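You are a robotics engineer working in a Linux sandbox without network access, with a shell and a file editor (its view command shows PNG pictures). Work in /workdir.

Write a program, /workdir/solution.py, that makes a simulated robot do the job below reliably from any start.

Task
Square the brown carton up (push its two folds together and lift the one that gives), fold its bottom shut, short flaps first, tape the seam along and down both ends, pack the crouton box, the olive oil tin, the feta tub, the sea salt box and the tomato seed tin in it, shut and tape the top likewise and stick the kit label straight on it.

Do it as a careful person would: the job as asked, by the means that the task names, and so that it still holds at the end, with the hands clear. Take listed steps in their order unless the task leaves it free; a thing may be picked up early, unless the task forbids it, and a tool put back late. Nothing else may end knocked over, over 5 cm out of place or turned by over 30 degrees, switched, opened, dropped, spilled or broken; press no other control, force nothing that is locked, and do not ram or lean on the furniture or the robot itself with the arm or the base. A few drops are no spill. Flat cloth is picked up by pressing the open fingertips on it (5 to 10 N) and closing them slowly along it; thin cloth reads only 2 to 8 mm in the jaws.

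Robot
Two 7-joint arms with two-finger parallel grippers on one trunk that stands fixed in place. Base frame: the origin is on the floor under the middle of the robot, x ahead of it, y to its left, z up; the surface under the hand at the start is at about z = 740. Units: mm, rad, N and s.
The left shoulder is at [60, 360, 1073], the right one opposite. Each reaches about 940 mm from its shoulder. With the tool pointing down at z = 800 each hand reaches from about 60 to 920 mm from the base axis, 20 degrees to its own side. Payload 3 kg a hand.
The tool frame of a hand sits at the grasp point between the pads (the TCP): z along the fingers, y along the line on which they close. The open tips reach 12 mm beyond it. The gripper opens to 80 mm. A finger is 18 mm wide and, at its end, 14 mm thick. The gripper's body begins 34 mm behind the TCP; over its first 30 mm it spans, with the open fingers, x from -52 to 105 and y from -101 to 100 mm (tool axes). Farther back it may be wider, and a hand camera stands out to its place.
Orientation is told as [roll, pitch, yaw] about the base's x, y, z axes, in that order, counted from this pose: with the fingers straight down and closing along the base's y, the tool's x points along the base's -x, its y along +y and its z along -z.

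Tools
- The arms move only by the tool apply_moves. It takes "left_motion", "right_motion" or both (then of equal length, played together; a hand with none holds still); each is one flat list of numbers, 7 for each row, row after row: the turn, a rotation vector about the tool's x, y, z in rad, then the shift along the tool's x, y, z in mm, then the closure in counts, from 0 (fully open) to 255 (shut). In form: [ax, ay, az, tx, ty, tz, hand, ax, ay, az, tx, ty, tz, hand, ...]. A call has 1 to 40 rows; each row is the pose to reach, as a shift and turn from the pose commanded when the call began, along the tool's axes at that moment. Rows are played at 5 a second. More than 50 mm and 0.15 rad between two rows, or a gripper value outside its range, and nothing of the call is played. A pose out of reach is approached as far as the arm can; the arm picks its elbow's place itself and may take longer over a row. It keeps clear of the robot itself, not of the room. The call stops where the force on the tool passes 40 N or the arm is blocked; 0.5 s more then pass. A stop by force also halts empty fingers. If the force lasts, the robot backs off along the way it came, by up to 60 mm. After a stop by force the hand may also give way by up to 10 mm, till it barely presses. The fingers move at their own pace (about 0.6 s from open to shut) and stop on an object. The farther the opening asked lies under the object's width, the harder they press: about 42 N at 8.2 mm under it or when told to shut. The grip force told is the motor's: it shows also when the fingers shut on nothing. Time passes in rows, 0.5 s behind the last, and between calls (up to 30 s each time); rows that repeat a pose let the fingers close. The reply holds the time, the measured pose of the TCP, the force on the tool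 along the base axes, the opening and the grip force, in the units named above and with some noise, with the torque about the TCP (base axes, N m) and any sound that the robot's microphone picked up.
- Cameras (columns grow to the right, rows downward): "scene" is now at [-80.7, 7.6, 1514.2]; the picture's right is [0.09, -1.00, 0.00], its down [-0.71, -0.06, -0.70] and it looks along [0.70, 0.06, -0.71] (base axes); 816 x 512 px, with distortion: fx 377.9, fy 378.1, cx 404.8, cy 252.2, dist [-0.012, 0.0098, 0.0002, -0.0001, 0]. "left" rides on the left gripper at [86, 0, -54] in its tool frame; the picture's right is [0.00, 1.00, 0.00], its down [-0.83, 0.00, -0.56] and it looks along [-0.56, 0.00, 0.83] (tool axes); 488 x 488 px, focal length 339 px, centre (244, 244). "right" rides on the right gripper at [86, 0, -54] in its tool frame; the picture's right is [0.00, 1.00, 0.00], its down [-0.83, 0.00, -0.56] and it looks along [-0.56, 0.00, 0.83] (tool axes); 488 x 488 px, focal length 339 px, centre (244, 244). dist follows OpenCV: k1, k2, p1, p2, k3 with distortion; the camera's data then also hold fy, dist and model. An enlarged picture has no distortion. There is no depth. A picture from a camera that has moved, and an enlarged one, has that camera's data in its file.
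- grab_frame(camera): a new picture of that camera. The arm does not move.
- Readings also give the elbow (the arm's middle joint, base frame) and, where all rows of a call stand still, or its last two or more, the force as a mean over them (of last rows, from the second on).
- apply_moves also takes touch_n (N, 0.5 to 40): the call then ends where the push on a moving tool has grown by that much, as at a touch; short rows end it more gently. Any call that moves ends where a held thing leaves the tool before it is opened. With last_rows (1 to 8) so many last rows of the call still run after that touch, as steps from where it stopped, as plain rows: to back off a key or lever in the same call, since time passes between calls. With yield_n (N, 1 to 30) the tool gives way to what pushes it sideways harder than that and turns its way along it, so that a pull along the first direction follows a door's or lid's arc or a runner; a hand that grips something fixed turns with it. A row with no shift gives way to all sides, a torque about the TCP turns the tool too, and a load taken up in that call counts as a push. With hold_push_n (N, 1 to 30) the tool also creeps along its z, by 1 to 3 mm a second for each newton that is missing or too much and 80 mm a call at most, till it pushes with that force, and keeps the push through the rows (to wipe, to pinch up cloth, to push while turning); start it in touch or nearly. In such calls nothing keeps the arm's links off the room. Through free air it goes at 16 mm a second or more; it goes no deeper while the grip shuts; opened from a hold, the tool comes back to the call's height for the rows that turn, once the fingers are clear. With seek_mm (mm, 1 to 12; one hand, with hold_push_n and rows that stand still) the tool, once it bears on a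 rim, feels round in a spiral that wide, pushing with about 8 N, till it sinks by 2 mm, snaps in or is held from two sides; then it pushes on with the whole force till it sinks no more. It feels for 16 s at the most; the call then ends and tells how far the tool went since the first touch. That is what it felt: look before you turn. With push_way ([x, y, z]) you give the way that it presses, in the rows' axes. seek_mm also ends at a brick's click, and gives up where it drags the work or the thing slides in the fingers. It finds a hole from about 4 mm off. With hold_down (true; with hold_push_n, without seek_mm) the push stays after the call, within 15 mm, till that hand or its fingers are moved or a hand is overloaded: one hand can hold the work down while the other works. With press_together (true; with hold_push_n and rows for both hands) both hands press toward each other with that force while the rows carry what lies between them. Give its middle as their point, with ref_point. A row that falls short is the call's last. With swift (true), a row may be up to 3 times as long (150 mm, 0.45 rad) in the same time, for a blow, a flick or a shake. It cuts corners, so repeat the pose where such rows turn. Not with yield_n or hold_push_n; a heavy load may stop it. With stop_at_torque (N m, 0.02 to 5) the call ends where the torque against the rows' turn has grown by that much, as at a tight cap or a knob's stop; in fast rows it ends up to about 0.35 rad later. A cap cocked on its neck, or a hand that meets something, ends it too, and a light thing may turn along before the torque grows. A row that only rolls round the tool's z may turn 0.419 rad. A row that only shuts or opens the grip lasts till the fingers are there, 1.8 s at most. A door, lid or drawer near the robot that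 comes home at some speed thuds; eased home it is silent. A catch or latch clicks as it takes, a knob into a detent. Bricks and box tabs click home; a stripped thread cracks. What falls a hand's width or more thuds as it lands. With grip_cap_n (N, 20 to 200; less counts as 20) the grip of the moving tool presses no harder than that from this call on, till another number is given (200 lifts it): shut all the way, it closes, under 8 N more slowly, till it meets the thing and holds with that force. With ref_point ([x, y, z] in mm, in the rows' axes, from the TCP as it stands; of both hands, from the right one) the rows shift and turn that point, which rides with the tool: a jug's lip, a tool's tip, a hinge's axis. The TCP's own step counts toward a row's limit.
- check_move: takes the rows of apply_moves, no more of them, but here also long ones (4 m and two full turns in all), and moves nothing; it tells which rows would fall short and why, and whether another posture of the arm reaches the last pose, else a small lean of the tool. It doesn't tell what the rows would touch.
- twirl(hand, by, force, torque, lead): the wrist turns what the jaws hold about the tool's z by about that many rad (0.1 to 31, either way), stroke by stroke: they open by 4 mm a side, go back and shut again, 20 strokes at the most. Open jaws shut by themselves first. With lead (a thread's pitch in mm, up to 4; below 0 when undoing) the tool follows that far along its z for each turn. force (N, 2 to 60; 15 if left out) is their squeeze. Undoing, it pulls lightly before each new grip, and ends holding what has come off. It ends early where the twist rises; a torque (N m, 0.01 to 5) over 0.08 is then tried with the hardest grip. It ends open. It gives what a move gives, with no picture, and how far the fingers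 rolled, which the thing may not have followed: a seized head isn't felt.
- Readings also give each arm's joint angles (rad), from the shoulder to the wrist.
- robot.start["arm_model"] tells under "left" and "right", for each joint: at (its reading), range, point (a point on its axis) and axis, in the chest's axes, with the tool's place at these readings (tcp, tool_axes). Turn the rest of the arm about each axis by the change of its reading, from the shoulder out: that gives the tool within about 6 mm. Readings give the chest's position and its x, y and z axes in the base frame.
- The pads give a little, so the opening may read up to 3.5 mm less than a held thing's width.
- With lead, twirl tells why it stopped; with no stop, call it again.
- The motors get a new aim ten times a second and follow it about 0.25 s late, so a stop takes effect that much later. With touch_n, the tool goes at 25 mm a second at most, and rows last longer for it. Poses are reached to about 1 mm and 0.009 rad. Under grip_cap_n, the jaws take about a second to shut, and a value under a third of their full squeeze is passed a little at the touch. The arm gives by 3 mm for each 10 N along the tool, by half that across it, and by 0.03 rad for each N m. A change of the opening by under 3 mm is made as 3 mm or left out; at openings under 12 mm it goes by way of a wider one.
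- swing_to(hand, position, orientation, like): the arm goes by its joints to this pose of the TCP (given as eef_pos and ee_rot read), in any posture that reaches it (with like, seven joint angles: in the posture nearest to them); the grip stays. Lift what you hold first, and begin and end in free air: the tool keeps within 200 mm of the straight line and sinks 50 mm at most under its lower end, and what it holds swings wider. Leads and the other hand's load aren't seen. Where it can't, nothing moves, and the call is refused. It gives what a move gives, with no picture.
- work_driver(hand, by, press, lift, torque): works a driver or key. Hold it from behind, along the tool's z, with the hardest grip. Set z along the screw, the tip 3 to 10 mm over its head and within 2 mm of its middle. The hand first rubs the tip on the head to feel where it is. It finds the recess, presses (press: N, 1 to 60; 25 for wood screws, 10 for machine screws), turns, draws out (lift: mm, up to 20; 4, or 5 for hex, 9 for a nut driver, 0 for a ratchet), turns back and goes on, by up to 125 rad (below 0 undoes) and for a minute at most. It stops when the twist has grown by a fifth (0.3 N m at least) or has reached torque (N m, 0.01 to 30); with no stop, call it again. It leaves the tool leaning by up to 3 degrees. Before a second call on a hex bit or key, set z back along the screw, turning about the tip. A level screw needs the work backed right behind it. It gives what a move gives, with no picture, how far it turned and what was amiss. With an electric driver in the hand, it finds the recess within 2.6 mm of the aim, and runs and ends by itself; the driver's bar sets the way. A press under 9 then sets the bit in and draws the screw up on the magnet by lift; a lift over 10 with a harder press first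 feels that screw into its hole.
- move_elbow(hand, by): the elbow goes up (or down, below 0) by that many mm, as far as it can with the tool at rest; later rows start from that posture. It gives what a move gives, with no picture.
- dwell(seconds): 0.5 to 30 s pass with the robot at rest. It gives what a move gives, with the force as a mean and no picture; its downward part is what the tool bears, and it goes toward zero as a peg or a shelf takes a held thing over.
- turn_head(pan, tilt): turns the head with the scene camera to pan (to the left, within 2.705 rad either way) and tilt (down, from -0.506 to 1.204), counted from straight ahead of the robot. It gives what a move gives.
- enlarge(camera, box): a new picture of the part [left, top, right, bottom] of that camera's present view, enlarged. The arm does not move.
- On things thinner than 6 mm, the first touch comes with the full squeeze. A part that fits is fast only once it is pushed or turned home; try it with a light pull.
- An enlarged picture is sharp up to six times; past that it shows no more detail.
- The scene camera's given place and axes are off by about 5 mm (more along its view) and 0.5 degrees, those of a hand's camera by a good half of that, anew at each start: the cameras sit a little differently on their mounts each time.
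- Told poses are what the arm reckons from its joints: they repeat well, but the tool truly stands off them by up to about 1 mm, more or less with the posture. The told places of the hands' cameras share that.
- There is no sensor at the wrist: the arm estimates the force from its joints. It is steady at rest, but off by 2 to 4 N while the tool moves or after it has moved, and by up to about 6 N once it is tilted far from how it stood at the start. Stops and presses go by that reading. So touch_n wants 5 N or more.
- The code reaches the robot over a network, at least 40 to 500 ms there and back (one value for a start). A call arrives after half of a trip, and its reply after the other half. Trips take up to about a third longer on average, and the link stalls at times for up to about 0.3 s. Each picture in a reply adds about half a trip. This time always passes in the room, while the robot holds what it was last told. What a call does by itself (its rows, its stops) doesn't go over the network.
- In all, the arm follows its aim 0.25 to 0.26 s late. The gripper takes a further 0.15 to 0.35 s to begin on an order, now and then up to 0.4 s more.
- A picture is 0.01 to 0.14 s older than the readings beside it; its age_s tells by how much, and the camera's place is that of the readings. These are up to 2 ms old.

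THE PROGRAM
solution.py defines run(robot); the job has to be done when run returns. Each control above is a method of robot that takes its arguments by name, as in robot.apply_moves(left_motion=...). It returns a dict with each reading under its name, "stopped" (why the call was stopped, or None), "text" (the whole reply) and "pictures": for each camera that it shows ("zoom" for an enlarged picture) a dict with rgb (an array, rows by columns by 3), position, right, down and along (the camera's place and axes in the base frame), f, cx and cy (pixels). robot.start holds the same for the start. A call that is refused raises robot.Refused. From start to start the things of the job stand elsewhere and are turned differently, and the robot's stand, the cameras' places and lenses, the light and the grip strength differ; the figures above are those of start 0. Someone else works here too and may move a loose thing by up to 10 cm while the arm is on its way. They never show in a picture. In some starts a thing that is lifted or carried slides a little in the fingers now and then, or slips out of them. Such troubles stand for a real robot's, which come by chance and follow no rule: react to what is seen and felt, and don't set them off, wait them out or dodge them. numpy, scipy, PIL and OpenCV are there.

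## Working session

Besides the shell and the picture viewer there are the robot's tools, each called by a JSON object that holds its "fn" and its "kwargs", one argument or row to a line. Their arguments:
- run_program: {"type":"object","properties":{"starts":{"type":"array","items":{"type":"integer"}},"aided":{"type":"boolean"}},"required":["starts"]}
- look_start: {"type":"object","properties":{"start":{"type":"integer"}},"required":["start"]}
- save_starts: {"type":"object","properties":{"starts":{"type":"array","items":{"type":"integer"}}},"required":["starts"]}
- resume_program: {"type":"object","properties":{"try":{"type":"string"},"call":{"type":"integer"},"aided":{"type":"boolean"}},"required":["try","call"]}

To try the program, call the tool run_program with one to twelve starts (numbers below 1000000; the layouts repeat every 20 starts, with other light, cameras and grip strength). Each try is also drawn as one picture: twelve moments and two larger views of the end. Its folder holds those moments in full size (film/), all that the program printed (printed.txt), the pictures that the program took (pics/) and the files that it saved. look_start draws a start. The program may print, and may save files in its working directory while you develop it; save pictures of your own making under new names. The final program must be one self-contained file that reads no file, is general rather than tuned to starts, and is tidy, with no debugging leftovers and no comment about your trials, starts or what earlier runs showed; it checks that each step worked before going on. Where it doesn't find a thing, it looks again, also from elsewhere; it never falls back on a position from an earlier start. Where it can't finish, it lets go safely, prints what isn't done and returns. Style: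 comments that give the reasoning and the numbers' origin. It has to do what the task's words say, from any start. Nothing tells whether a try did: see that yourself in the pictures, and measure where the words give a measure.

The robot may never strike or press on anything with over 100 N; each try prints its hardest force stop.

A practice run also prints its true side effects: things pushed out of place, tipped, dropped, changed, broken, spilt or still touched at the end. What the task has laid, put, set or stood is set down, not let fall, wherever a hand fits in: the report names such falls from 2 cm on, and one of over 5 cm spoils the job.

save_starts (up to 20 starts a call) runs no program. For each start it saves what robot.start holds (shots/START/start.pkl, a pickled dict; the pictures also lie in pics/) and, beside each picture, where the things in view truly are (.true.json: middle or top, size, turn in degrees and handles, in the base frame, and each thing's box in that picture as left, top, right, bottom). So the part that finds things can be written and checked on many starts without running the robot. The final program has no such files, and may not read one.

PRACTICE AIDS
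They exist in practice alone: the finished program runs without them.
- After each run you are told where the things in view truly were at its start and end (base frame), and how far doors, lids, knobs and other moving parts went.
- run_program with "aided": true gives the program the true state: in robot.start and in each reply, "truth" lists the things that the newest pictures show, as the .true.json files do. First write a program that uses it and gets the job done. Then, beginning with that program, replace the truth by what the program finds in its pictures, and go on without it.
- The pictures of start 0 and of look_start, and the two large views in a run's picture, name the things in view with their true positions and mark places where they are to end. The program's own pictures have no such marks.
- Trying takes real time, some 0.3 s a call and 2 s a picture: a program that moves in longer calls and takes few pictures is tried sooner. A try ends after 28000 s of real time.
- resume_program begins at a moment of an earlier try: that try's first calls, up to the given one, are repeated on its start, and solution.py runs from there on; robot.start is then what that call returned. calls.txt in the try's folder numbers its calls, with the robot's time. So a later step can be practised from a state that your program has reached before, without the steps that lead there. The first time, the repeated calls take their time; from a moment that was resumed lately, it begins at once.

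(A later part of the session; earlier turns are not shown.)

```bash
cd /workdir && ls && wc -l src/*.py && cat src/35_find.py
```

```text
dev
final_v100.py.bak
pics
py
runs
shots
solution.py
src
start0
sv
x
    88 src/00_head.py
    45 src/05_box.py
   210 src/10_arm.py
   201 src/20_move.py
   168 src/30_view.py
    89 src/32_fit.py
   323 src/35_find.py
    43 src/38_eyes.py
   319 src/40_steps.py
   248 src/45_plan.py
   216 src/50_job.py
   131 src/55_goods.py
   116 src/60_erect.py
    65 src/65_shut.py
   289 src/67_tape.py
   127 src/70_pack.py
    82 src/75_label.py
    44 src/90_run.py
  2804 total


# ---------------------------------------------------------------------------------------------
# The things of the job. Sizes were measured in pictures from several sides.

# Length, width and height; hue, its tolerance and the saturation that counts. Feta is white.
GOODS = {
    'crouton box': ((100, 54, 40), (39, 18, 0.42)),
    'olive oil tin': ((90, 50, 32), (95, 36, 0.2)),
    'feta tub': ((70, 52, 36), None),
    'sea salt box': ((70, 46, 32), (211, 30, 0.2)),
    'tomato seed tin': ((60, 42, 22), (3, 18, 0.13)),
}
WHOLE_TABLE = (220, 900, -760, 760)


def near(xy, reach):
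    return xy[0] - reach, xy[0] + reach, xy[1] - reach, xy[1] + reach


def line(*points):
    p = np.array(points, float)
    return np.stack([p[:-1], p[1:]], 1)


def ring(centre, radius, count):
    """A level circle as a polygon whose sides cut it evenly."""
    a = np.linspace(0, 360, count + 1)
    return line(*(np.array(centre) + radius / cos(180 / count) ** (2 / 3) * np.c_[cos(a), sin(a), 0 * a]))


def oblong(cells, middle, size):
    return (np.abs(cells - middle) - np.array(size) / 2).max(-1)


def match(layers, grid, reach, yaws, count=3):
    """The best places (x, y, yaw, score) for shapes that are filled and have a bare rim.

    layers: pairs of a map over the grid and a function that gives the distance from the shape.
    """
    step = grid[1, 0, 0] - grid[0, 0, 0]
    n = int((reach + 16) / step)
    cells = np.stack(np.meshgrid(*[np.arange(-n, n + 1) * step] * 2, indexing='ij'), -1)
    scores = np.zeros((len(yaws),) + grid.shape[:2], np.float32)
    for (i, yaw), (image, shape) in itertools.product(enumerate(yaws), layers):
        out = shape(cells @ rz(yaw)[:2, :2])
        fill, rim = out < 0, (out > 4) & (out < 16)
        kernel = (fill / fill.sum() - rim / rim.sum()).astype(np.float32)
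        scores[i] += cv2.filter2D(image, -1, kernel, borderType=cv2.BORDER_CONSTANT) / len(layers)
    best, turned, found = scores.max(0), scores.argmax(0), []
    for _ in range(count):
        i = np.unravel_index(best.argmax(), best.shape)
        found.append((*grid[i][:2], yaws[turned[i]], best[i]))
        best[norm(grid[..., :2] - grid[i][:2]) < 50] = -1
    return [f for f in found if f[3] > max(0.08, 0.25 * found[0][3])]


def best_fit(model, places, spread, views, others, least, turns=(0,), pitch=7.0):
    """The numbers (x, y, yaw) of the place where both colour and edges agree best, or None; and how well."""
    best, top = None, 0
    for place, extra in itertools.product(places, turns):
        x, quality = fit(model, np.add(place[:3], (0, 0, extra)), spread, views, others, pitch)
        filled = max(p[3] * (norm(x[:2] - p[:2]) < 40) for p in places)
        if DEBUG: DEBUG.append((quality, filled))  # DEV
        if quality > least and quality * min(filled / 0.2, 1) > top:
            best, top = x, quality * min(filled / 0.2, 1)
    return best, top


DEBUG = []  # DEV


def good_model(size, foot):
    def model(x):
        # Edges are rounded by about 1 mm, and a frame is printed 2.5 mm inside the top's outline.
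        box = standing(x, x[2], np.subtract(size, (1.6, 1.6, 0.4)), foot)
        frame = np.array([(1, 1), (1, -1), (-1, -1), (-1, 1), (1, 1)]) * (np.array(size[:2]) / 2 - 2.5)
        return np.concatenate([box.edges(), line(*box.at(np.c_[frame, [size[2] / 2] * 5]))]), [box]

    return model


def find_good(name, views, area, others=(), floor=TABLE):
    """The block of one of the goods, or None. It stands on whichever face, on the floor or on another of them.

    The block's second axis is the one to grasp it across. others: the blocks that can hide it. Those
    among them that are no bigger than the goods can bear it.
    """
    (length, width, height), hue = GOODS[name]
    bearers = [None]
    if floor > TABLE:
        bearers += [box for box in others if norm(box.half) < 62]
        if name == 'crouton box':
            hue = 29, 18, 0.65  # in the carton's brown light only its saturation tells it from the card
    best, top = None, 0
    on_side = (length, height, width) if length > 75 else (height, length, width)
    for size in ((length, width, height), on_side, (height, width, length)):
        for bearer in bearers:
            foot = top_of(bearer) if bearer else floor
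            grid = plane_grid(*(near(bearer.centre, 90) if bearer else area), 4.0, foot + size[2])
            # Its sides have its colour too. They smear the top's outline one way and the foot's the other way.
            image = sum(mean_of_views(views, grid - Z * down, (lambda v, p: colour(v, p, *hue)) if hue else whiteness,
                                      others) for down in (0, size[2] - 2)) / 2
            for box in others:
                image[box.distance(grid - Z * size[2] / 2) < -3] = 0
            places = match([(image, lambda c: oblong(c, 0, size[:2]))], grid, np.hypot(*size[:2]) / 2,
                           np.arange(0, 180, 10), 5)
            places = [p for p in places if floor == TABLE or p[3] > 0.2]  # the carton's shades pass for red
            # Glare on the top can shift the colour's middle, and a squat box can seem turned by a quarter.
            for spread in ((5, 5, 7), (10, 10, 9)):
                x, quality = best_fit(good_model(size, foot), places, spread, views, others, 0.48, (0, 90))
                quality += 0.05 * (size[2] == height)  # it seldom lies otherwise than flat
                if x is not None and quality > top and (not bearer or bearer.distance(np.r_[x[:2], foot - 5]) < 5):
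                    best, top = standing(x, x[2], size, foot), quality
                if quality > 0.67:
                    break
        if top > 0.67:
            break
    return best


# The flat carton in its own axes: the flaps for the bottom toward -x, the folds at y = +-206.5.
# Seen from above are a short wall (left of the slots at y = 35) and a long wall.
FLAT_EDGES = np.concatenate([
    line((-48, 206.5, 746), (48, 206.5, 746)), line((-48, -206.5, 752), (48, -206.5, 752)),
    *[line((55 * s, -202.6, 752.6), (137.3 * s, -202.6, 752.6), (137.3 * s, 33, 752.6), (55 * s, 33, 752.6))
      for s in (1, -1)],
    *[line((55 * s, 203, 747), (133.7 * s, 203, 747), (133.7 * s, 37, 752.6), (55 * s, 37, 752.6)) for s in (1, -1)]])


def flat_block(flat):
    return standing(flat, flat[2], (275, 413, 13))


def card(view, points):
    """Card is some 12 degrees yellower than the wood."""
    return colour(view, points, WOOD + 13, 9, 0.14)


def find_flat(views, area, others=()):
    """Middle and yaw of the flat carton, or None."""
    grid = plane_grid(*area, 6.0, TABLE + 10)
    image = mean_of_views(views, grid, card, others)
    places = match([(image, lambda c: oblong(c, 0, (272, 410)))], grid, 250, np.arange(-90, 90, 4), 2)
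    return best_fit(lambda x: (FLAT_EDGES @ rz(x[2]).T + [x[0], x[1], 0], []), places, (7, 7, 2.5), views, others,
                    0.5, pitch=12)[0]


# The tape gun lies on its side plate. Its axes: the origin in the middle of the roller, x from the
# handle to the roller, y toward the roll and the blade, z up from the plate.
GUN_LEVEL = TABLE + 29
ROLL = np.array([-105, 60.0])
HANDLE = Box((-230.5, 32.7, 0), np.eye(3), (129, 21, 30))
PLATE = np.array([(x, y, -29) for x, y in ((-180, 71), (-73, 71), (5, 2), (-1, -7), (-42, 4), (-180, 17), (-180, 71))])
GUN_TOP = np.concatenate([ring((*ROLL, 24.5), 37, 16), ring((*ROLL, 24.5), 54.3, 20), ring((0, 0, 26), 12.4, 8),
                          HANDLE.edges(False)])
GUN_BODY = np.concatenate([ring((*ROLL, z), radius, 18) for z in (-24.5, 24.5) for radius in (37, 54.3)]
                          + [ring((*ROLL, 29), 14, 8), ring((0, 0, 26), 12.4, 8), line(*PLATE)])
GUN_EDGES = np.concatenate([GUN_BODY, HANDLE.edges()])
GUN_BOXES = [Box((*ROLL, 0), rz(a), (101, 42, 50)) for a in (0, 45, 90, 135)] + [
    Box((*ROLL, 0), np.eye(3), (28, 28, 58)), HANDLE,
    Box((-35, 15, 0), rz(-20), (100, 36, 54)), Box((-126, 44, -27), np.eye(3), (108, 54, 4)),
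    Box((-107, 25, -27), rz(-5.6), (142, 30, 4)), Box((-61, 38, -27), rz(-42), (60, 34, 4))]
GUN_BALLS = np.array([[0, 0, 0, 35], [*ROLL, 0, 62], [-50, 25, 0, 45], [-220, 33, 0, 25], [-275, 33, 0, 25]])
# Roll and pitch of the ways in which it can come to rest: on its plate, its back, either edge and
# its nose, with its handle over the table's edge, or leaning on something.
GUN_RESTS = ((0, 0), (180, -2), (90, -7), (-90, -21), (-90, 49), (-90, -33),
             (45, -6), (135, -6), (-45, -17), (-135, -17))


def gun_boxes(origin, frame):
    return [Box(origin + frame @ b.centre, frame @ b.axes, 2 * b.half) for b in GUN_BOXES]


def on_table(xy, frame):
    """The gun's origin and axes with its handle over xy and its body on the table."""
    return np.r_[xy - (frame @ HANDLE.centre)[:2], TABLE - (GUN_BODY @ frame[2]).min()], frame


def mint(view, points):
    """The green of the gun's hub and handle."""
    return colour(view, points, 142, 36, 0.1)


def gun_likeness(views, origins, frames, others=()):
    """From whichever side they are seen, the handle is green and the tape is orange."""
    handle = HANDLE.at(np.outer(np.linspace(-58, 58, 8), X))
    tape = [(*(ROLL + 47 * np.array([cos(a), sin(a)])), 0) for a in range(0, 181, 30)] + [(0, 0, -15), (0, 0, 15)]
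    turned = np.swapaxes(frames, 1, 2)
    green, orange = (mean_of_views(views, origins[:, None] + points @ turned, measure, others).mean(1)
                     for points, measure in ((handle, mint), (tape, lambda v, p: colour(v, p, 30, 16, 0.5))))
    return green * (0.5 + orange)


def fit_gun(gun, views, others, spread=(4, 4, 2, 3, 5, 6)):
    """Shift the gun and turn it about its roll till it fits; gives its origin and axes, and how well it fits."""
    def moved(x):
        frame = rz(x[3]) @ gun[1] @ rx(x[4]) @ rz(x[5])
        return gun[0] + (gun[1] - frame) @ (*ROLL, 0) + x[:3], frame

    def model(x):
        origin, frame = moved(x)
        return origin + GUN_EDGES @ frame.T, gun_boxes(origin, frame)

    x, quality = fit(model, np.zeros(6), spread, views, others)
    origin, frame = moved(x)
    return (origin, frame), quality * min(1, gun_likeness(views, origin[None], frame[None], others)[0] / 0.6)


def find_fallen_gun(views, area, others=()):
    """The origin and axes of a gun that may lie on its edge or its back, or lean on something; or None."""
    def guesses(roll, pitch):
        origin, frame = on_table(np.zeros(2), ry(pitch) @ rx(roll))
        grid = plane_grid(*area, 5.0, (origin + frame @ HANDLE.centre)[2])
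        image = mean_of_views(views, grid, mint, others)
        for place in match([(image, lambda c: oblong(c, 0, (125, 28)))], grid, 70, np.arange(0, 180, 15), 5):
            places = grid_of(range(-24, 25, 8), range(-24, 25, 8), range(0, 360, 8)) + (*place[:2], 0)
            origins, frames = spread_out(origin[None], places)[:, 0], rz(places[:, 2]) @ frame
            worth = gun_likeness(views, origins, frames)
            yield (origins[worth.argmax()], frames[worth.argmax()]), worth.max() * place[3]

    fits = [guess for rest in GUN_RESTS for guess in guesses(*rest)]
    for count, spread in ((20, (7, 7, 2, 4, 6, 4)), (3, (6, 6, 3, 3, 6, 6)), (2, (4, 4, 2, 3, 5, 6))):
        fits = [fit_gun(gun, views, others, spread) for gun, _ in sorted(fits, key=lambda f: -f[1])[:count]]
    if DEBUG: DEBUG.append(fits)  # DEV
    gun, quality = max(fits, key=lambda f: f[1], default=(None, 0))
    return gun if quality > 0.45 else None


def find_gun(views, area, others=()):
    """The gun's origin and axes, or None. Unless it has fallen, it lies on its plate."""
    grid = plane_grid(*area, 4.0, GUN_LEVEL + 20)
    image = mean_of_views(views, grid, mint, others)
    layers = [(image, lambda c: norm(c) - 37), (image, lambda c: oblong(c, HANDLE.centre[:2] - ROLL, (129, 22)))]

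    def origin(x):
        return np.array([x[0], x[1], GUN_LEVEL]) - rz(x[2]) @ [*ROLL, 0]

    def model(x):
        o, frame = origin(x), rz(x[2])
        return o + GUN_TOP @ frame.T, [Box(o + frame @ HANDLE.centre, frame, 2 * HANDLE.half)]

    x, quality = best_fit(model, match(layers, grid, 200, np.arange(-180, 180, 5), 2), (4, 4, 3), views, others, 0.45)
    gun = None if x is None else (origin(x), rz(x[2]))
    if quality > 0.58 or len(views) < 3:  # it takes pictures from several sides to tell how a fallen gun lies
        return gun
    return find_fallen_gun(views, area, others) or gun


# The label lies on its feeder, x from its free end to its green band; the feeder's middle is 26 mm
# along x from the label's.
LABEL_LEVEL = TABLE + 75
LABEL_EDGES = np.concatenate([line((35, 38.5, 0), (-57.5, 38.5, 0), (-57.5, -38.5, 0), (35, -38.5, 0), (35, 38.5, 0)),
                              line((35, 38.5, 0), (57.5, 38.5, 0), (57.5, -38.5, 0), (35, -38.5, 0))])


def find_label(views, area, others=()):
    """Middle and yaw of the label on its feeder, or None."""
    grid = plane_grid(*area, 4.0, LABEL_LEVEL)
    layers = [(mean_of_views(views, grid, whiteness, others), lambda c: oblong(c, (-11, 0), (92, 76))),
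              (mean_of_views(views, grid, lambda v, p: colour(v, p, 112, 40, 0.15), others),
               lambda c: oblong(c, (46, 0), (22, 76)))]
    return best_fit(lambda x: (LABEL_EDGES @ rz(x[2]).T + [x[0], x[1], LABEL_LEVEL], []),
                    match(layers, grid, 70, np.arange(-180, 180, 8)), (4, 4, 5), views, others, 0.5)[0]


def label_boxes(label):
    """The label, with the room under its free end, and its feeder."""
    return [standing(label, label[2], (116, 78, 76)),
            standing(label[:2] + (rz(label[2]) @ [26, 0, 0])[:2], label[2], (118, 120, 75))]


def find_front(views, others):
    """x of the table's front edge. The scene camera also sees the lower edge of the 30 mm top."""
    def model(x):
        top = Box((x[0] + 300, 0, TABLE - 15), rz(x[1]), (600, 1000, 30))
        return np.concatenate([line(top.at((-300, -450, z)), top.at((-300, 450, z))) for z in (-15, 15)]), [top]

    return max((fit(model, (x, 0), (12, 0.5), views, others, 25, (1, 0.2)) for x in range(220, 500, 40)),
               key=lambda f: f[1])[0][0]


def leaflet_box(x):
    """The leaflet is an A3 sheet that leans back by 27 degrees; x tells its foot's middle and its yaw."""
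    frame = rz(x[2]) @ ry(27)
    return Box(np.r_[x[:2], TABLE + 2] + frame @ (60, 0, 148.5), frame, (120, 420, 297))


def find_leaflet(views, front):
    """The block of the leaflet and its stand, or None."""
    def model(x):
        return line(*leaflet_box(x).at(np.array([(-1, 1, 1), (-1, 1, -1), (-1, -1, -1), (-1, -1, 1), (-1, 1, 1)])
                                       * (60, 210, 148.5))), []

    # From the robot's head the sheet covers the table behind its foot. The wall, as white, is 700 mm back.
    grid = plane_grid(front + 250, front + 620, -600, 600, 8.0, TABLE)
    image = mean_of_views([v for v in views if v.camera == 'scene'], grid, lambda v, p: whiteness(v, p, 0.2))
    places = match([(image, lambda c: oblong(c, (30, 0), (60, 440)))], grid, 230, np.arange(-21, 22, 3), 6)
    x = best_fit(model, places, (8, 12, 2), views, (), 0.4, pitch=15)[0]
    return None if x is None else leaflet_box(x)


def find_clutter(views, known, front):
    """Points over the things on the table that are no part of the job: no picture shows wood there."""
    grid = plane_grid(front + 20, 900, -850, 850, 5.0, TABLE)
    bare, seen = np.zeros((2,) + grid.shape[:2], bool)
    for v in views:
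        shown = v.shows(grid)
        _, s, light = v.hsv(grid)
        bare |= shown & (colour(v, grid, WOOD + 1, 9, 0.12) > 0.8) & (s < 0.6) & (light > 0.2)
        seen |= shown
    for box in known:
        bare |= box.distance(grid + Z) < 25
    return grid[::2, ::2][ndimage.binary_opening(seen & ~bare, np.ones((5, 5)))[::2, ::2]]


# For each thing: how to find it, the blocks that it fills, and how far it reaches from the first one.
THINGS = {
    'flat carton': (find_flat, lambda flat: [flat_block(flat)], 260),
    'tape gun': (find_gun, lambda gun: gun_boxes(*gun), 210),
    'kit label': (find_label, label_boxes, 80),
    **{name: (functools.partial(find_good, name), lambda box: [box], 70) for name in GOODS},
}
```

```bash
cd /workdir && cat src/67_tape.py
```

```text
# ---------------------------------------------------------------------------------------------
# Taping

def lies_flat(gun):
    return gun[1][2, 2] > cos(8)


def gun_is_there(job, hand):
    """Look at the gun again from close by; tells whether it is still about where it was seen."""
    if lies_flat(job.seen['tape gun']):
        return job.look('tape gun', [hand]) < 25
    views = [job.eyes.hand(hand), job.eyes.scene(near(job.room.things['tape gun'][0].centre, 210))]
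    gun, quality = fit_gun(job.seen['tape gun'], views, job.blocks('tape gun'))
    note('refit gun q%.2f' % quality)  # DEV
    if quality < 0.4:
        job.find_again('tape gun')
        return False
    job.put('tape gun', gun)
    return True


def round_gun(grip, gun):
    """The open hand at a grip. A grip is told in the gun's axes, with the gun's width there as its opening."""
    return shifted(placed(grip, *gun), 0, grip[2] + 24)


def grasp_gun(job, hand, grip):
    """Tells whether the gun is in the hand."""
    def step():
        return round_gun(grip, job.seen['tape gun'])

    arms = job.arms
    job.go(**{hand: [shifted(back(step(), 70), 60 * Z), step()]})
    if not gun_is_there(job, hand):
        return False
    arms.move(25, **{hand: [back(step(), 70), back(step(), 30)]})
    if not arms.move(touch=10, **{hand: [step()]}):
        arms.jaws(cap=200, **{hand: 0})
        if abs(arms.opening(hand) - grip[2]) < 5:
            job.gun_home = job.gun_home or job.seen['tape gun']
            balls = np.c_[(GUN_BALLS[:, :3] - grip[0]) @ grip[1], GUN_BALLS[:, 3]]
            job.hold(hand, 'tape gun', shifted(grip, 0, 0), balls)
            arms.nudge(**{hand: 30 * Z})
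            arms.nudge(25, **{hand: 80 * Z})
            return True
        arms.jaws(**{hand: step()[2]})
    arms.move(25, **{hand: [back(step(), 70)]})
    return False


def grip_worth(job, hand, grip):
    """Above 0 if the hand has room for this grip on the gun as it lies, and the arm can get there."""
    step, blocks = round_gun(grip, job.seen['tape gun']), job.blocks('tape gun')
    path = [shifted(back(step, 70), 60 * Z), back(step, 70), step]
    room = min(gap_to(blocks, *path) - 5, hand_points(step)[:, 2].min() - TABLE - 2, 10)
    return room if room < 0 else min(room, 50 * margin(blocks, **{hand: path}) + 2)


def fallen_grips(lies):
    """Grips on the handle of a gun that lies rolled by so many quarters."""
    upright, unmoved = rx(-90 * lies), (np.zeros(3), np.eye(3))
    grips = [(HANDLE.at((x, 0, 0)) + 3 * upright[:, 2], upright @ ry(lean) @ DOWN @ rz(turned), 32 if lies % 2 else 22)
             for x in (36, 10) for lean in (0, -25, 25) for turned in (0, 180)]  # the plate reaches to 50
    return [grip for grip in grips if gap_to(gun_boxes(*unmoved), round_gun(grip, unmoved)) > 3]


def plan_carrying(job, hand, grip, roll):
    """A place near its home where the gun can be set down rolled by so much, and the steps there."""
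    def way(place):
        return [placed(s, place * (1, 1, 0), rz(place[2])) for s in (shifted(step, 130 * Z), step, away)]

    gun = on_table(np.zeros(2), ry(10 * (roll != 0)) @ rx(roll))  # nose down, to give the hand room
    step = shifted(placed(grip, *gun), 0, 70)
    step = shifted(step, Z * max(0, TABLE + 8 - hand_points(step)[:, 2].min()))
    # From level jaws the handle would be taken along on the lower finger, so those turn down as they leave.
    away = back((step[0], rx(-70 * (roll == -95)) @ step[1], 70), 60)
    zone = underside([step, away], gun_boxes(*gun) + gun_boxes(*on_table(np.zeros(2), np.eye(3))))
    home = Box(job.gun_home[0] + job.gun_home[1] @ HANDLE.centre, job.gun_home[1], (0, 0, 0))
    offsets = grid_of(range(-120, 241, 30), range(-120, 421, 30), range(-180, 180, 20))
    places = np.r_[home.centre[:2], home.yaw()] + offsets
    low = spread_out(zone[zone[:, 2] < TABLE + 120][::10], places)[..., :2]
    nearest = spread_out(gun[0] + GUN_BALLS[1:4, :3] @ gun[1].T, places)[..., 0].min(1)
    cost = (0.3 * norm(offsets) + 20 * np.maximum(0, job.room.front + 40 - nearest)
            + 10 * np.maximum(0, 30 - cKDTree(job.clutter[:, :2]).query(low)[0].min(1)))
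    choice = job.round_about('tape gun').choose(places, cost, zone, lambda p: margin(**{hand: way(p)}))
    return choice, grip, way(choice.place)


def carry_gun(job):
    """Bring a fallen gun toward its home, and tip it from its back on its edge or from there on its plate.

    Tells whether there is a way to do that.
    """
    arms, frame = job.arms, job.seen['tape gun'][1]
    lies = int(round(np.degrees(np.arctan2(frame[2, 1], frame[2, 2])) / 90)) % 4
    roll = (0, 42, -95, -42)[lies]  # past its balance, which is at rolls of 54, -70 and -111 degrees
    if globals().get('TO_BACK') and lies % 2: roll = TO_BACK.pop() * (1 if lies == 1 else -1)  # DEV
    for hand in HANDS[::-1]:
        grips = [grip for grip in fallen_grips(lies) if grip_worth(job, hand, grip) > 0]
        plans = [plan for plan in (plan_carrying(job, hand, grip, roll) for grip in grips[:4]) if plan[0].cost < 600]
        note('carry gun', hand, lies, [(round(p[0].cost), _f(p[0].place), p[0].hinder) for p in plans])  # DEV
        if plans:
            break
    else:
        return False
    choice, grip, (high, step, away) = min(plans, key=lambda plan: plan[0].cost)
    clear_for(job, choice)
    if grasp_gun(job, hand, grip):
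        arms.lift(TABLE + 200, hand)  # held behind its weight, the gun may nod
        job.go(**{hand: [shifted(s, 0, 0) for s in (high, step, away)]})
        arms.move(20, **{hand: [shifted(step, 30 * Z, 0)]})
        arms.move(6, touch=9, **{hand: [shifted(step, 0, 0)]})
        job.let_go(hand, 70)
        arms.ease(**{hand: [shifted(away, arms.aim[hand][0] - step[0])]})
        arms.ease(25, **{hand: [shifted(arms.aim[hand], 90 * Z)]})
    return True


def push_gun_over(job):
    """A gun on its edge would roll away if it were drawn. Pushed at the top of its roll, it falls on its plate."""
    arms, middle = job.arms, job.room.things['tape gun'][0].centre
    hand, way = hand_for(job.room.things['tape gun'][0]), -unit(job.seen['tape gun'][1][:, 2] * (1, 1, 0))
    pushes = [[(middle + 35 * Z - 55 * way, axes(way * sin(lean) - Z * cos(lean), way) @ rz(turned), 12)]
              for lean in (25, 45) for turned in range(0, 360, 45)]
    step = easiest(hand, pushes, job.blocks())[0]
    high = shifted(back(step, 50), 50 * Z)
    note('push gun over', _f(step[0]), _f(step[1][:, 2], 1), '%.0f' % gap_to(job.blocks(), step))  # DEV
    job.go(**{hand: [high, step]})
    if gun_is_there(job, hand):
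        job.remove('tape gun')
        arms.move(**{hand: [back(step, 50), step]})
        arms.move(6, **{hand: [shifted(step, 75 * way)]})
        arms.ease(25, **{hand: [step, high]})


def drag_gun(job):
    """Draw a gun that cannot be grasped by the top of its roll to where there is more room."""
    boxes, room = gun_boxes(*job.seen['tape gun']), job.round_about('tape gun')
    points, middle = np.concatenate([skin(box) for box in boxes]), boxes[0].centre
    top = np.r_[middle[:2], max(top_of(box) for box in boxes[:5]) + 12]
    hand = hand_for(boxes[0])

    def worth(by):
        reach = norm((middle + by - MIRROR[hand] @ SHOULDER)[:2])
        return (sum(min(room.gap(points + by * part), 70) for part in (0.3, 0.6, 1)) - 0.5 * abs(reach - 520)
                - 3 * max(0, job.room.front + 90 - (middle + by)[0]) - 3 * max(0, abs((middle + by)[1]) - 460))

    by = max((rz(a) @ (110, 0, 0) for a in range(0, 360, 15)), key=worth)
    presses = [(top, rz(yaw) @ ry(lean) @ DOWN, 12) for lean in (0, -20) for yaw in range(-180, 180, 15)]
    path = easiest(hand, [[p, shifted(p, by)] for p in presses], room.blocks())
    note('drag gun', _f(top), _f(by))  # DEV
    job.go(**{hand: [shifted(path[0], 110 * Z)] + path})
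    if gun_is_there(job, hand):
        drag(job.arms, 12, **{hand: path})
        job.remove('tape gun')


def take_gun(job):
    for _ in range(12):
        if 'tape gun' not in job.room.things:
            job.find_again('tape gun')
        note('gun', _f(job.seen['tape gun'][0] + job.seen['tape gun'][1] @ (-141.5, 49.5, 0)), _f(Rotation.from_matrix(job.seen['tape gun'][1]).as_euler('xyz', degrees=True)), 'true', *[_P.truth['green tape gun'][k] for k in ('centre', 'yaw', 'tilt')])  # DEV
        if job.gun_home and (not lies_flat(job.seen['tape gun']) or grip_worth(job, 'right', GUN_GRIP) < 0):
            if not carry_gun(job):
                (push_gun_over if abs(job.seen['tape gun'][1][2, 2]) < 0.6 else drag_gun)(job)
        elif grasp_gun(job, 'right', GUN_GRIP):
            return
    raise Unfinished('cannot pick up the tape gun')


def put_gun_back(job):
    arms = job.arms
    if 'right' not in job.held:
        take_gun(job)
    step = placed(job.grip['right'], *job.gun_home)
    job.go(right=[shifted(step, 110 * Z), step])
    arms.move(25, right=[shifted(step, 40 * Z)])
    arms.move(6, right=[shifted(step, 8 * Z)])  # a gun that has tipped in the jaws lands 20 mm early
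    arms.move(CREEP, right=[shifted(step, Z)])
    job.let_go('right', 42)
    job.put('tape gun', job.gun_home)
    arms.ease(25, right=[back(arms.aim['right'], 60), shifted(back(arms.aim['right'], 60), 60 * Z)])


def lay_tape(job):
    """Run the gun up the right end, along the seam and down the left end, and cut the tape."""
    def hold(c):
        """The left hand shuts both flaps with its open jaws, which leave the tape's lane free."""
        return [c.fingers_on(1, 0, 62, height, 64, 50) for height in (120, 60, 0)]

    def gun(y, height, angle):
        return placed(job.grip['right'], *c.gun(y, height, angle))

    def roller():
        """Where the roller is aimed: along the seam, and above the top."""
        return ((gun_at(arms.aim['right'], job.grip['right'])[0] - c.origin) @ c.frame - 7.5 * Z)[1:]

    def tell(tag):  # DEV
        note(tag, _f(roller(), 1), 'F', _f(arms.force('right') @ c.frame), 'T', _f(arms.reading['right_torque'] @ c.frame, 1), '|', _f(arms.force('left') @ c.frame), arms.heard.count('rip'), 'snap' in arms.heard)  # DEV

    arms = job.arms
    if 'right' not in job.held:
        take_gun(job)
    c = job.come_to_carton(lambda c: {
        'right': [placed(job.grip['right'], *c.gun(*way)) for way in [(-175, 80, 5)] + TAPE_WAY], 'left': hold(c)})
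    grip = find_gun_grip(job.views, arms.pose('right'), job.grip['right'])
    if grip is None:
        put_gun_back(job)
        raise Stopped('the gun does not sit right in the jaws')
    job.grip['right'] = grip
    true_gun()  # DEV
    arms.move(20, left=hold(c)[1:2])
    free = {'left': arms.force('left')}
    arms.move(7, left=hold(c)[2:])
    arms.press(20, 14, free, left=-Z)
    tell('held')  # DEV
    arms.move(25, right=[gun(-175, 80, 5), gun(-170, -45, 5)])
    arms.move(right=[gun(-150, -45, 5), gun(-144, -45, 5)])
    # The roller, 12 mm in radius, presses with about 6 N when aimed 7 mm too deep. The arm's reading of
    # the force is too rough to go by alone; but the tape rips when it sticks, which it does from 4 N on.
    free, arms.heard = {'right': arms.force('right')}, ''
    for wall in range(-131, -118, 2):
        stuck = 'rip' in arms.heard
        arms.move(CREEP, right=[gun(wall, -45, 5)])
        if stuck:
            break
    tell('wall')  # DEV
    if 'rip' not in arms.heard:
        raise Stopped('the tape does not stick')
    corner = [gun(-END + (END + wall) * cos(a), -3 + 12.5 * sin(a), 5) for a in (0, 20, 45, 70, 90)]
    arms.move(6, right=corner + [gun(-105, 9.5, 5)])
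    tell('corner')  # DEV
    arms.press(7, 6, free, right=-Z)
    top = roller()[1]
    tell('top')  # DEV
    arms.move(right=[gun(-20, top, 5)])
    # 100 mm of tape hold the flaps down.
    arms.nudge(6, left=12 * Z)
    arms.ease(FAST, left=[shifted(arms.aim['left'], c.frame @ (0, 110, 110))])
    job.stand_by('left')
    arms.move(right=[gun(112, top, 5)])
    tell('end')  # DEV
    # To roll down the end the gun must trail far over, and the left hand must hold the carton again.
    arms.move(right=[gun(112, 24, 5)] + [gun(112, 24, angle) for angle in np.linspace(5, -58, 9)])
    holds = [c.steadying(height) for height in (70, 0, -8)]
    job.go(left=holds)
    arms.move(20, left=[shifted(holds[1], 10 * Z)])
    free = {'left': arms.force('left')}
    arms.move(CREEP, left=[holds[1]])
    arms.press(18, 11, free, left=-Z)
    tell('held')  # DEV
    # Pressed on while it rounds this corner, the roller would hook behind it.
    arms.move(5, right=[gun(118, 14, -58)] + [gun(END + 16 * sin(a), 16 * cos(a), -58) for a in (0, 30, 60, 90)]
              + [gun(END + 17, -14, -58)])
    # Pushed down the wall ahead of the hand, it would dig in and shove the carton. So it presses step by step.
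    wall, deepest = END + 9, END + 1
    for height in (-14, -32, -47, -52, -TAIL):
        arms.move(6, right=[gun(wall + 9, roller()[1], -58), gun(wall + 9, height, -58)])
        arms.heard = ''
        for y in np.arange(wall + 1.5, deepest, -1.5):
            arms.move(CREEP, right=[gun(y, height, -58)])
            if 'rip' in arms.heard:
                wall, deepest = y, y - 3.5
                break
        tell('wall')  # DEV
    wall = roller()[0]
    for angle in range(-48, -27, 4):  # tipped up, the gun sets its blade on the tape
        arms.move(right=[gun(wall, -TAIL, angle)])
        if 'snap' in arms.heard:
            break
    tell(angle)  # DEV
    job.carton = c.with_flaps(SHUT, True)
    arms.move(right=[gun(150, -TAIL, angle)])
    arms.ease(25, right=[gun(150, -50, -55), gun(148, 35, -55)], left=[shifted(holds[0], 30 * Z)])
    job.stand_by('left')
    arms.ease(30, right=[gun(100, 45, -50), gun(60, 45, 5), gun(-175, 70, 5)])


def tape(job):
    for _ in range(3):
        job.attempt(lay_tape)
        job.attempt(put_gun_back)
        c = job.look_at_carton(job.carton)
        DEBUG[:] = [0]; note('taped', _f(taped_share(job.views, c), 2), _f([d.min() for d in DEBUG[1:]], 2)); DEBUG.clear()  # DEV
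        if c.taped and taped_share(job.views, c).min() > 0.7:
            return
    raise Unfinished('the tape does not hold all along')
```

```bash
cd /workdir && cat src/50_job.py src/38_eyes.py src/32_fit.py
```

```text
# ---------------------------------------------------------------------------------------------
# Keeping track of the table

def above(x, y, z, yaw=0, pitch=0, hand='left'):
    """A step with open jaws pointing down, told for the left hand and mirrored for the right."""
    return np.array([x, y * SIDE[hand], z], float), rz(yaw * SIDE[hand]) @ ry(pitch) @ DOWN, 80


STAND_BY = (380, 540, 1100)  # here a hand is out of the head's sight of the table
# Turning the hands between the pictures tells where the cameras sit on them.
FIRST_LOOKS = (STAND_BY, (430, 330, 1080), (450, 240, 1080, -60), (600, 260, 1080, -130), (520, 300, 1060, -50, 30),
               (560, 190, 1100, 0, -8))
FURTHER_LOOKS = ((450, 520, 1020, 0, 15), (620, 480, 1020, -50, 15), (420, 400, 1000, 50), (680, 330, 1050, -20, 20),
                 (340, 200, 1020, 0, 15))


CLEAR_LEVEL = TABLE + 290  # over the flaps of the carton, whichever way up it stands
ANYWHERE = standing((600, 0), 0, (760, 1500, 190))  # the room that a lost thing may take up
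CARTON_SEEN = 0.42  # a right fit shows over half of the edges, a wrong one a third at most


class Job:
    """The robot, and where the things were last seen."""

    def __init__(self, robot):
        self.arms = Arms(robot)
        self.eyes = Eyes(self.arms)
        self.room, self.seen, self.views = Room({}, 0), {}, []
        self.carton = self.clutter = self.tube_place = self.work_place = None
        self.gun_home = None
        self.zones = []  # points that the hands and the carton are going to need
        self.aloft = False  # whether the carton is in the air between the hands
        self.held, self.grip = {}, {}  # for each hand: the name of what it holds, and how it holds it
        self.packed = {}  # the goods in the carton, as blocks in its axes

    def put(self, name, place):
        self.seen[name], self.room.things[name] = place, THINGS[name][1](place)

    def remove(self, name):
        self.room.things.pop(name, None)

    def hold(self, hand, name, grip, balls):
        self.remove(name)
        self.held[hand], self.grip[hand], self.arms.load[hand] = name, grip, np.array(balls, float)
        self.arms.width[hand] = self.arms.opening(hand)

    def let_go(self, hand, opening):
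        self.held.pop(hand, None)
        self.arms.width.pop(hand, None)
        self.arms.load[hand] = NO_LOAD
        self.arms.jaws(**{hand: opening})

    def withdraw(self, why):
        """After a stop, take the hands out of the work. What they still hold, they keep."""
        arms = self.arms
        if self.aloft:
            self.aloft = False
            arms.move(touch=8, **{h: [shifted(arms.aim[h], -160 * Z)] for h in HANDS})
        arms.take(arms.robot.dwell(seconds=1.5))  # jaws that have lost a thing shut, and the thing comes to rest
        for hand in HANDS:
            if self.held.get(hand) == 'kit label':
                if f'({hand} hand): the held thing left' in why:
                    self.let_go(hand, 14)
            elif arms.aim[hand][2] == 0 and arms.opening(hand) < arms.width.get(hand, 90) - 8:
                self.let_go(hand, min(80, arms.opening(hand) + 14))
        for hand in HANDS[::-1]:  # the left hand may be holding the carton against the right one
            centres, radii = arms.balls(hand)
            low = CLEAR_LEVEL - (centres[:, 2] - radii)[len(ARM_RADII):].min()
            if low > 0:
                arms.ease(6, **{hand: [shifted(back(arms.aim[hand], 30), 20 * Z)]})
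                arms.ease(25, **{hand: [shifted(arms.aim[hand], max(0, low - 20) * Z)]})

    def attempt(self, step, *more):
        """Do a step; where a move of it is stopped, withdraw and do it again."""
        why = None
        for _ in range(5):
            try:
                if why:
                    self.withdraw(why)
                return step(self, *more)
            except (Stopped, self.arms.robot.Refused) as stop:
                why = str(stop)
                note('AGAIN', step.__name__, why[:90], [f'{f.name}:{f.lineno}' for f in _tb.extract_tb(stop.__traceback__)[1:]])  # DEV
        raise Unfinished(why)

    def round_about(self, *without):
        """The room with the carton in it, and without these things."""
        room = self.room.without(*without)
        room.things['carton'] = [self.carton.block()] if self.carton else []
        return room

    def blocks(self, *without):
        return self.round_about(*without).blocks()

    def go(self, *more, **paths):
        """Take the hands, one after the other, to the first steps of their paths. more: further blocks to go round."""
        blocks = self.room.blocks() + list(more) + (self.carton.outline()[1] if self.carton else [])
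        for hand, path in paths.items():
            self.arms.travel(hand, path, blocks, len(paths) == 1)

    def stand_by(self, *hands):
        self.go(**{h: [above(*STAND_BY, hand=h)] for h in hands})

    def seek(self, name, views, reach=None):
        """Find a thing within reach of where it was, or anywhere."""
        find, _, size = THINGS[name]
        area = WHOLE_TABLE if reach is None else near(THINGS[name][1](self.seen[name])[0].centre, size + reach)
        place = find(views, area, self.blocks(name))
        if place is not None:
            self.put(name, place)
        return place is not None

    def search(self, names, views=(), hands=HANDS):
        """Look from more and more places till the things are found."""
        views = list(views)
        for look in (None,) + FURTHER_LOOKS:
            if look:
                self.go(ANYWHERE, **{h: [above(*look, hand=h)] for h in hands})
                views += [self.eyes.hand(h) for h in hands]
            names = [name for name in names if not self.seek(name, views)]
            if not names:
                return
        raise Unfinished('cannot find the ' + ' or the '.join(names))

    def find_again(self, name):
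        hands = [h for h in HANDS if h not in self.held]
        self.remove(name)
        self.arms.lift(CLEAR_LEVEL, *hands)
        self.go(ANYWHERE, **{h: [above(*STAND_BY, hand=h)] for h in hands})
        self.search([name], self.overview(170) + [self.eyes.hand(h) for h in hands], hands)

    def look(self, name, hands):
        """Look at a thing again from where the hands are; tells by how much it has moved."""
        old = THINGS[name][1](self.seen[name])
        views = [self.eyes.hand(h) for h in hands]
        if not self.seek(name, views, 15):
            views.append(self.eyes.scene(near(old[0].centre, THINGS[name][2] + 120)))
            if not self.seek(name, views, 120):
                self.find_again(name)
                return np.inf
        return max(cdist(a.corners(), b.corners()).min(1).max() for a, b in zip(old, self.room.things[name]))

    def overview(self, nearest=300):
        return [self.eyes.scene((nearest, 1000, y - 200, y + 200), TABLE + 120) for y in (430, 0, -430)]

    def look_round(self):
        """Someone may have moved something; tells whether it is so."""
        self.stand_by(*HANDS)
        views, before = self.overview() + [self.eyes.hand(h) for h in HANDS], dict(self.room.things)
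        for name in THINGS.keys() & before.keys():
            old = self.seen[name]
            if self.seek(name, views, 15) or self.seek(name, views, 120):
                if cdist(before[name][0].corners(), self.room.things[name][0].corners()).min(1).max() < 9:
                    self.put(name, old)  # that came from closer pictures
        return any(norm(before[name][0].centre - self.room.things[name][0].centre) > 0 for name in before)

    def see_carton(self, hands, spread=(5, 3, 1, 4)):
        """Measure the carton from where the hands are; tells by how much its corners have moved."""
        old, blocks = self.carton, self.room.blocks()
        self.views = [self.eyes.hand(h) for h in hands] + [self.eyes.scene(near(old.xy, 190), old.origin[2] + FLAP)]
        # Once the flaps are creased, tape may hold them down or not.
        guesses = [old] + [old.with_flaps(CREASED if old.taped else SHUT, not old.taped)] * int(old.flaps.min() > 30)
        c, quality = max((find_carton(self.views, g, blocks, spread) for g in guesses), key=lambda f: f[1])
        if quality < CARTON_SEEN:
            note('carton not there q%.2f' % quality)  # DEV
            self.views[-1] = self.eyes.scene(near(old.xy, 290), old.origin[2] + FLAP)
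            c, quality = max((search_carton(self.views, g, blocks, spread) for g in guesses), key=lambda f: f[1])
        note('carton', _f(c.xy), _f([c.yaw, c.skew], 1), _f(c.flaps), c.taped, 'q%.2f' % quality, true_carton())  # DEV
        if quality < CARTON_SEEN:
            raise Unfinished('cannot find the carton')
        self.carton = c
        return norm(c.xy - old.xy) + 2.6 * abs(c.yaw - old.yaw)

    def look_at_carton(self, guess, spread=(7, 4, 1, 4)):
        """Measure the carton well, with the hands over its ends."""
        self.carton = guess
        for _ in range(3):
            self.go(**{h: [self.carton.view_from(SIDE[h])] for h in HANDS})
            if self.see_carton(HANDS, spread) < 50:
                break
        return self.carton

    def come_to_carton(self, paths):
        """Take the hands to the first steps of paths(carton), and see that it has stayed where it was."""
        for _ in range(4):
            c = self.carton
            self.go(**paths(c))
            if self.see_carton(list(paths(c))) < 7:
                self.carton = c
                return c
            if not self.held:
                self.look_at_carton(self.carton)
        raise Unfinished('the carton does not stay in its place')


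def survey(job):
    """Look at the table from all sides, calibrate the cameras and find everything."""
    arms, eyes = job.arms, job.eyes
    arms.move(FAST, **{h: [(np.r_[arms.aim[h][0][:2] - (30, 0), STAND_BY[2]], arms.aim[h][1], 80),
                           above(*STAND_BY, hand=h)] for h in HANDS})
    eyes.aim_head()
    views = job.overview()
    for look in FIRST_LOOKS:
        arms.move(FAST, **{h: [above(*look, hand=h)] for h in HANDS})
        views += [eyes.hand(h) for h in HANDS]
    eyes.mounts, eyes.tints = calibrate(views), tints(views)
    for v in views:
        v.tint(eyes.tints[v.camera])
    job.search(THINGS, views)
    job.room.front = find_front(views, job.blocks())
    leaflet = find_leaflet(views, job.room.front)
    if leaflet:  # only an obstacle, which need not be there
        job.room.things['leaflet'] = [leaflet]
    job.clutter = find_clutter(views, job.blocks(), job.room.front)


class Eyes:
    """Takes pictures, with the mounts' errors and the colour casts taken off and the robot masked."""

    BALL = unit(np.array([p for p in itertools.product((-1, 0, 1), repeat=3) if any(p)])) * 1.15

    def __init__(self, arms):
        self.arms, self.mounts, self.tints, self.wide = arms, {}, {}, None

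    def robot_parts(self):
        for hand in HANDS:
            p, r = self.arms.pose(hand)
            for centre, radius in zip(arm_balls(self.arms.joints(hand), hand), ARM_RADII):
                yield centre + radius * self.BALL
            yield MIRROR[hand] @ SHOULDER + (85, 110, 130) * self.BALL
            for points in ([b.at(Box.CORNERS * (b.half + 2)) for b in HAND_BOXES]
                           + [finger(self.arms.opening(hand), s) * (1.3, 1, 1) for s in (1, -1)]):
                yield p + points @ r.T

    def view(self, picture, camera):
        v = View(picture, camera).mount(self.mounts.get(camera, np.zeros(6))).tint(self.tints.get(camera, 0))
        for points in self.robot_parts():
            ahead = points[(points - v.eye) @ v.axes[:, 2] > 40]
            if len(ahead) > 2:
                cv2.fillConvexPoly(v.screen, cv2.convexHull(v.project(ahead).astype(np.int32)), 1)
        v.screen = cv2.dilate(v.screen, np.ones((9, 9)))
        return v

    def hand(self, hand):
        return self.view(self.arms.robot.grab_frame(camera=hand)['pictures'][hand], hand)

    def aim_head(self):
        """Turn the head to the table once; the scene camera's error is known for this place alone."""
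        self.arms.take(self.arms.robot.turn_head(pan=0, tilt=0.85))
        self.wide = View(self.arms.robot.grab_frame(camera='scene')['pictures']['scene'], 'scene')

    def scene(self, area, top=TABLE + 80):
        """An enlarged picture of an area of the table (x from, to, y from, to) up to a height."""
        uv = self.wide.project(np.array(list(itertools.product(area[:2], area[2:], (TABLE, top)))))
        low = np.clip(uv.min(0), 0, self.wide.size - 60)
        box = np.r_[low, np.clip(uv.max(0), low + 60, self.wide.size)].round().astype(int)
        return self.view(self.arms.robot.enlarge(camera='scene', box=box.tolist())['pictures']['zoom'], 'scene')


def colour(view, points, hue, width, pale=0.2):
    """0 to 1: how well the picture has this hue at the points. Glare only takes saturation away."""
    h, s, _ = view.hsv(points)
    return np.clip(2 - 2 * np.abs(wrap(h - hue)) / width, 0, 1) * np.clip(s / pale - 0.5, 0, 1)


def whiteness(view, points, dark=0.45):
    _, s, v = view.hsv(points)
    return np.clip(2.5 - s / 0.1, 0, 1) * np.clip((v - dark) / 0.2, 0, 1)


def mean_of_views(views, points, measure, boxes=()):
    """Mean of measure(view, points) over the pictures that show each point; 0 where none does."""
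    total, count = np.zeros((2,) + points.shape[:-1], np.float32)
    for v in views:
        seen = v.shows(points, boxes)
        if seen.any():
            total[seen] += measure(v, points[seen])
            count += seen
    return total / np.maximum(count, 1)


def fit(model, guess, spread, views, others=(), pitch=7.0, rounds=(1, 0.3, 0.1)):
    """Lay a model's edges on the edges in the pictures.

    model(numbers) gives edges (pairs of ends) and the blocks that can hide them. The numbers are
    sought within about twice the spread. Returns them and the share of the seen edges that lie on
    an edge of a picture.
    """
    x, spread = np.array(guess, float), np.array(spread, float)
    rng = np.random.default_rng(0)
    ends = model(x)[0]
    counts = np.maximum(1, norm(ends[:, 1] - ends[:, 0]) // pitch).astype(int)
    which = np.repeat(np.arange(len(ends)), counts)
    part = np.concatenate([(np.arange(n) + 0.5) / n for n in counts])[:, None]
    half, quality = 40, 0.0  # a profile across an edge has 2 * half + 1 samples

    def points(numbers):
        e, blocks = model(numbers)
        return e[which, 0] * (1 - part) + e[which, 1] * part, unit(e[which, 1] - e[which, 0]), blocks

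    for scale in rounds:
        p, along, blocks = points(x)
        moved = [points(x + 0.01 * d)[0] for d in np.diag(spread * scale)]
        slopes, peaks, steps = [], [], []
        for v in views:
            seen = v.shows(p, list(blocks) + list(others))
            uv = v.project(p[seen])
            tangent = v.project(p[seen] + along[seen]) - uv
            # An edge seen end on tells nothing.
            long = norm(tangent) > 0.3 * v.f / norm(p[seen] - v.eye)
            if long.sum() < 4:
                continue
            seen[seen], uv, tangent = long, uv[long], unit(tangent[long])
            across = tangent[:, ::-1] * [1, -1]
            slope = np.stack([((v.project(m[seen]) - uv) * across).sum(1) for m in moved], 1) / 0.01
            step = max(0.25, 2.5 * np.percentile(norm(slope), 90) / half)
            line = uv[:, None] + across[:, None] * (np.arange(-half, half + 1) * step)[:, None]
            shift = across[:, None] * max(0.8, step * 0.6)
            jump = sum(v.light(line + shift + t * tangent[:, None]) - v.light(line - shift + t * tangent[:, None])
                       for t in (-2, 0, 2)) / 3
            strength = norm(jump)
            crest = strength >= ndimage.maximum_filter1d(strength, 3, axis=1)
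            peaks.append(crest * strength ** 2 / (strength ** 2 + 0.12 ** 2))
            slopes.append(slope / step)
            steps.append(np.full(len(slope), step))
        if not slopes:
            return x, 0.0
        slopes, peaks, steps = np.concatenate(slopes), np.concatenate(peaks), np.concatenate(steps)
        rows, reach = np.arange(len(slopes)), np.arange(-12, 13)
        width = 4.0 if scale == rounds[-1] else 2.5
        pull = np.exp(ndimage.grey_dilation(np.log(peaks + 1e-4), structure=-0.5 * (reach[None] / width) ** 2))
        pull[:, [0, -1]] = pull.mean()

        def score(d):
            at = np.clip(d @ slopes.T + half, 0, 2 * half - 1e-6)
            i = at.astype(int)
            return (pull[rows, i] * (i + 1 - at) + pull[rows, i + 1] * (at - i)).mean(1)

        # Draw trials, then draw again round the best of them, ever closer.
        trials = np.r_[np.zeros((1, len(x))), rng.normal(0, 1, (500 if scale == 1 else 150, len(x)))]
        for size in (0.4, 0.25, 0.15, 0.08, 0.04, 0.02):
            best = trials[np.argsort(-score(trials))[:6]]
            trials = np.r_[best, np.repeat(best, 20, 0) + rng.normal(0, size, (120, len(x)))]
        scores = score(trials)
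        x, quality = x + trials[scores.argmax()] * spread * scale, scores.max()
    return x, quality
```

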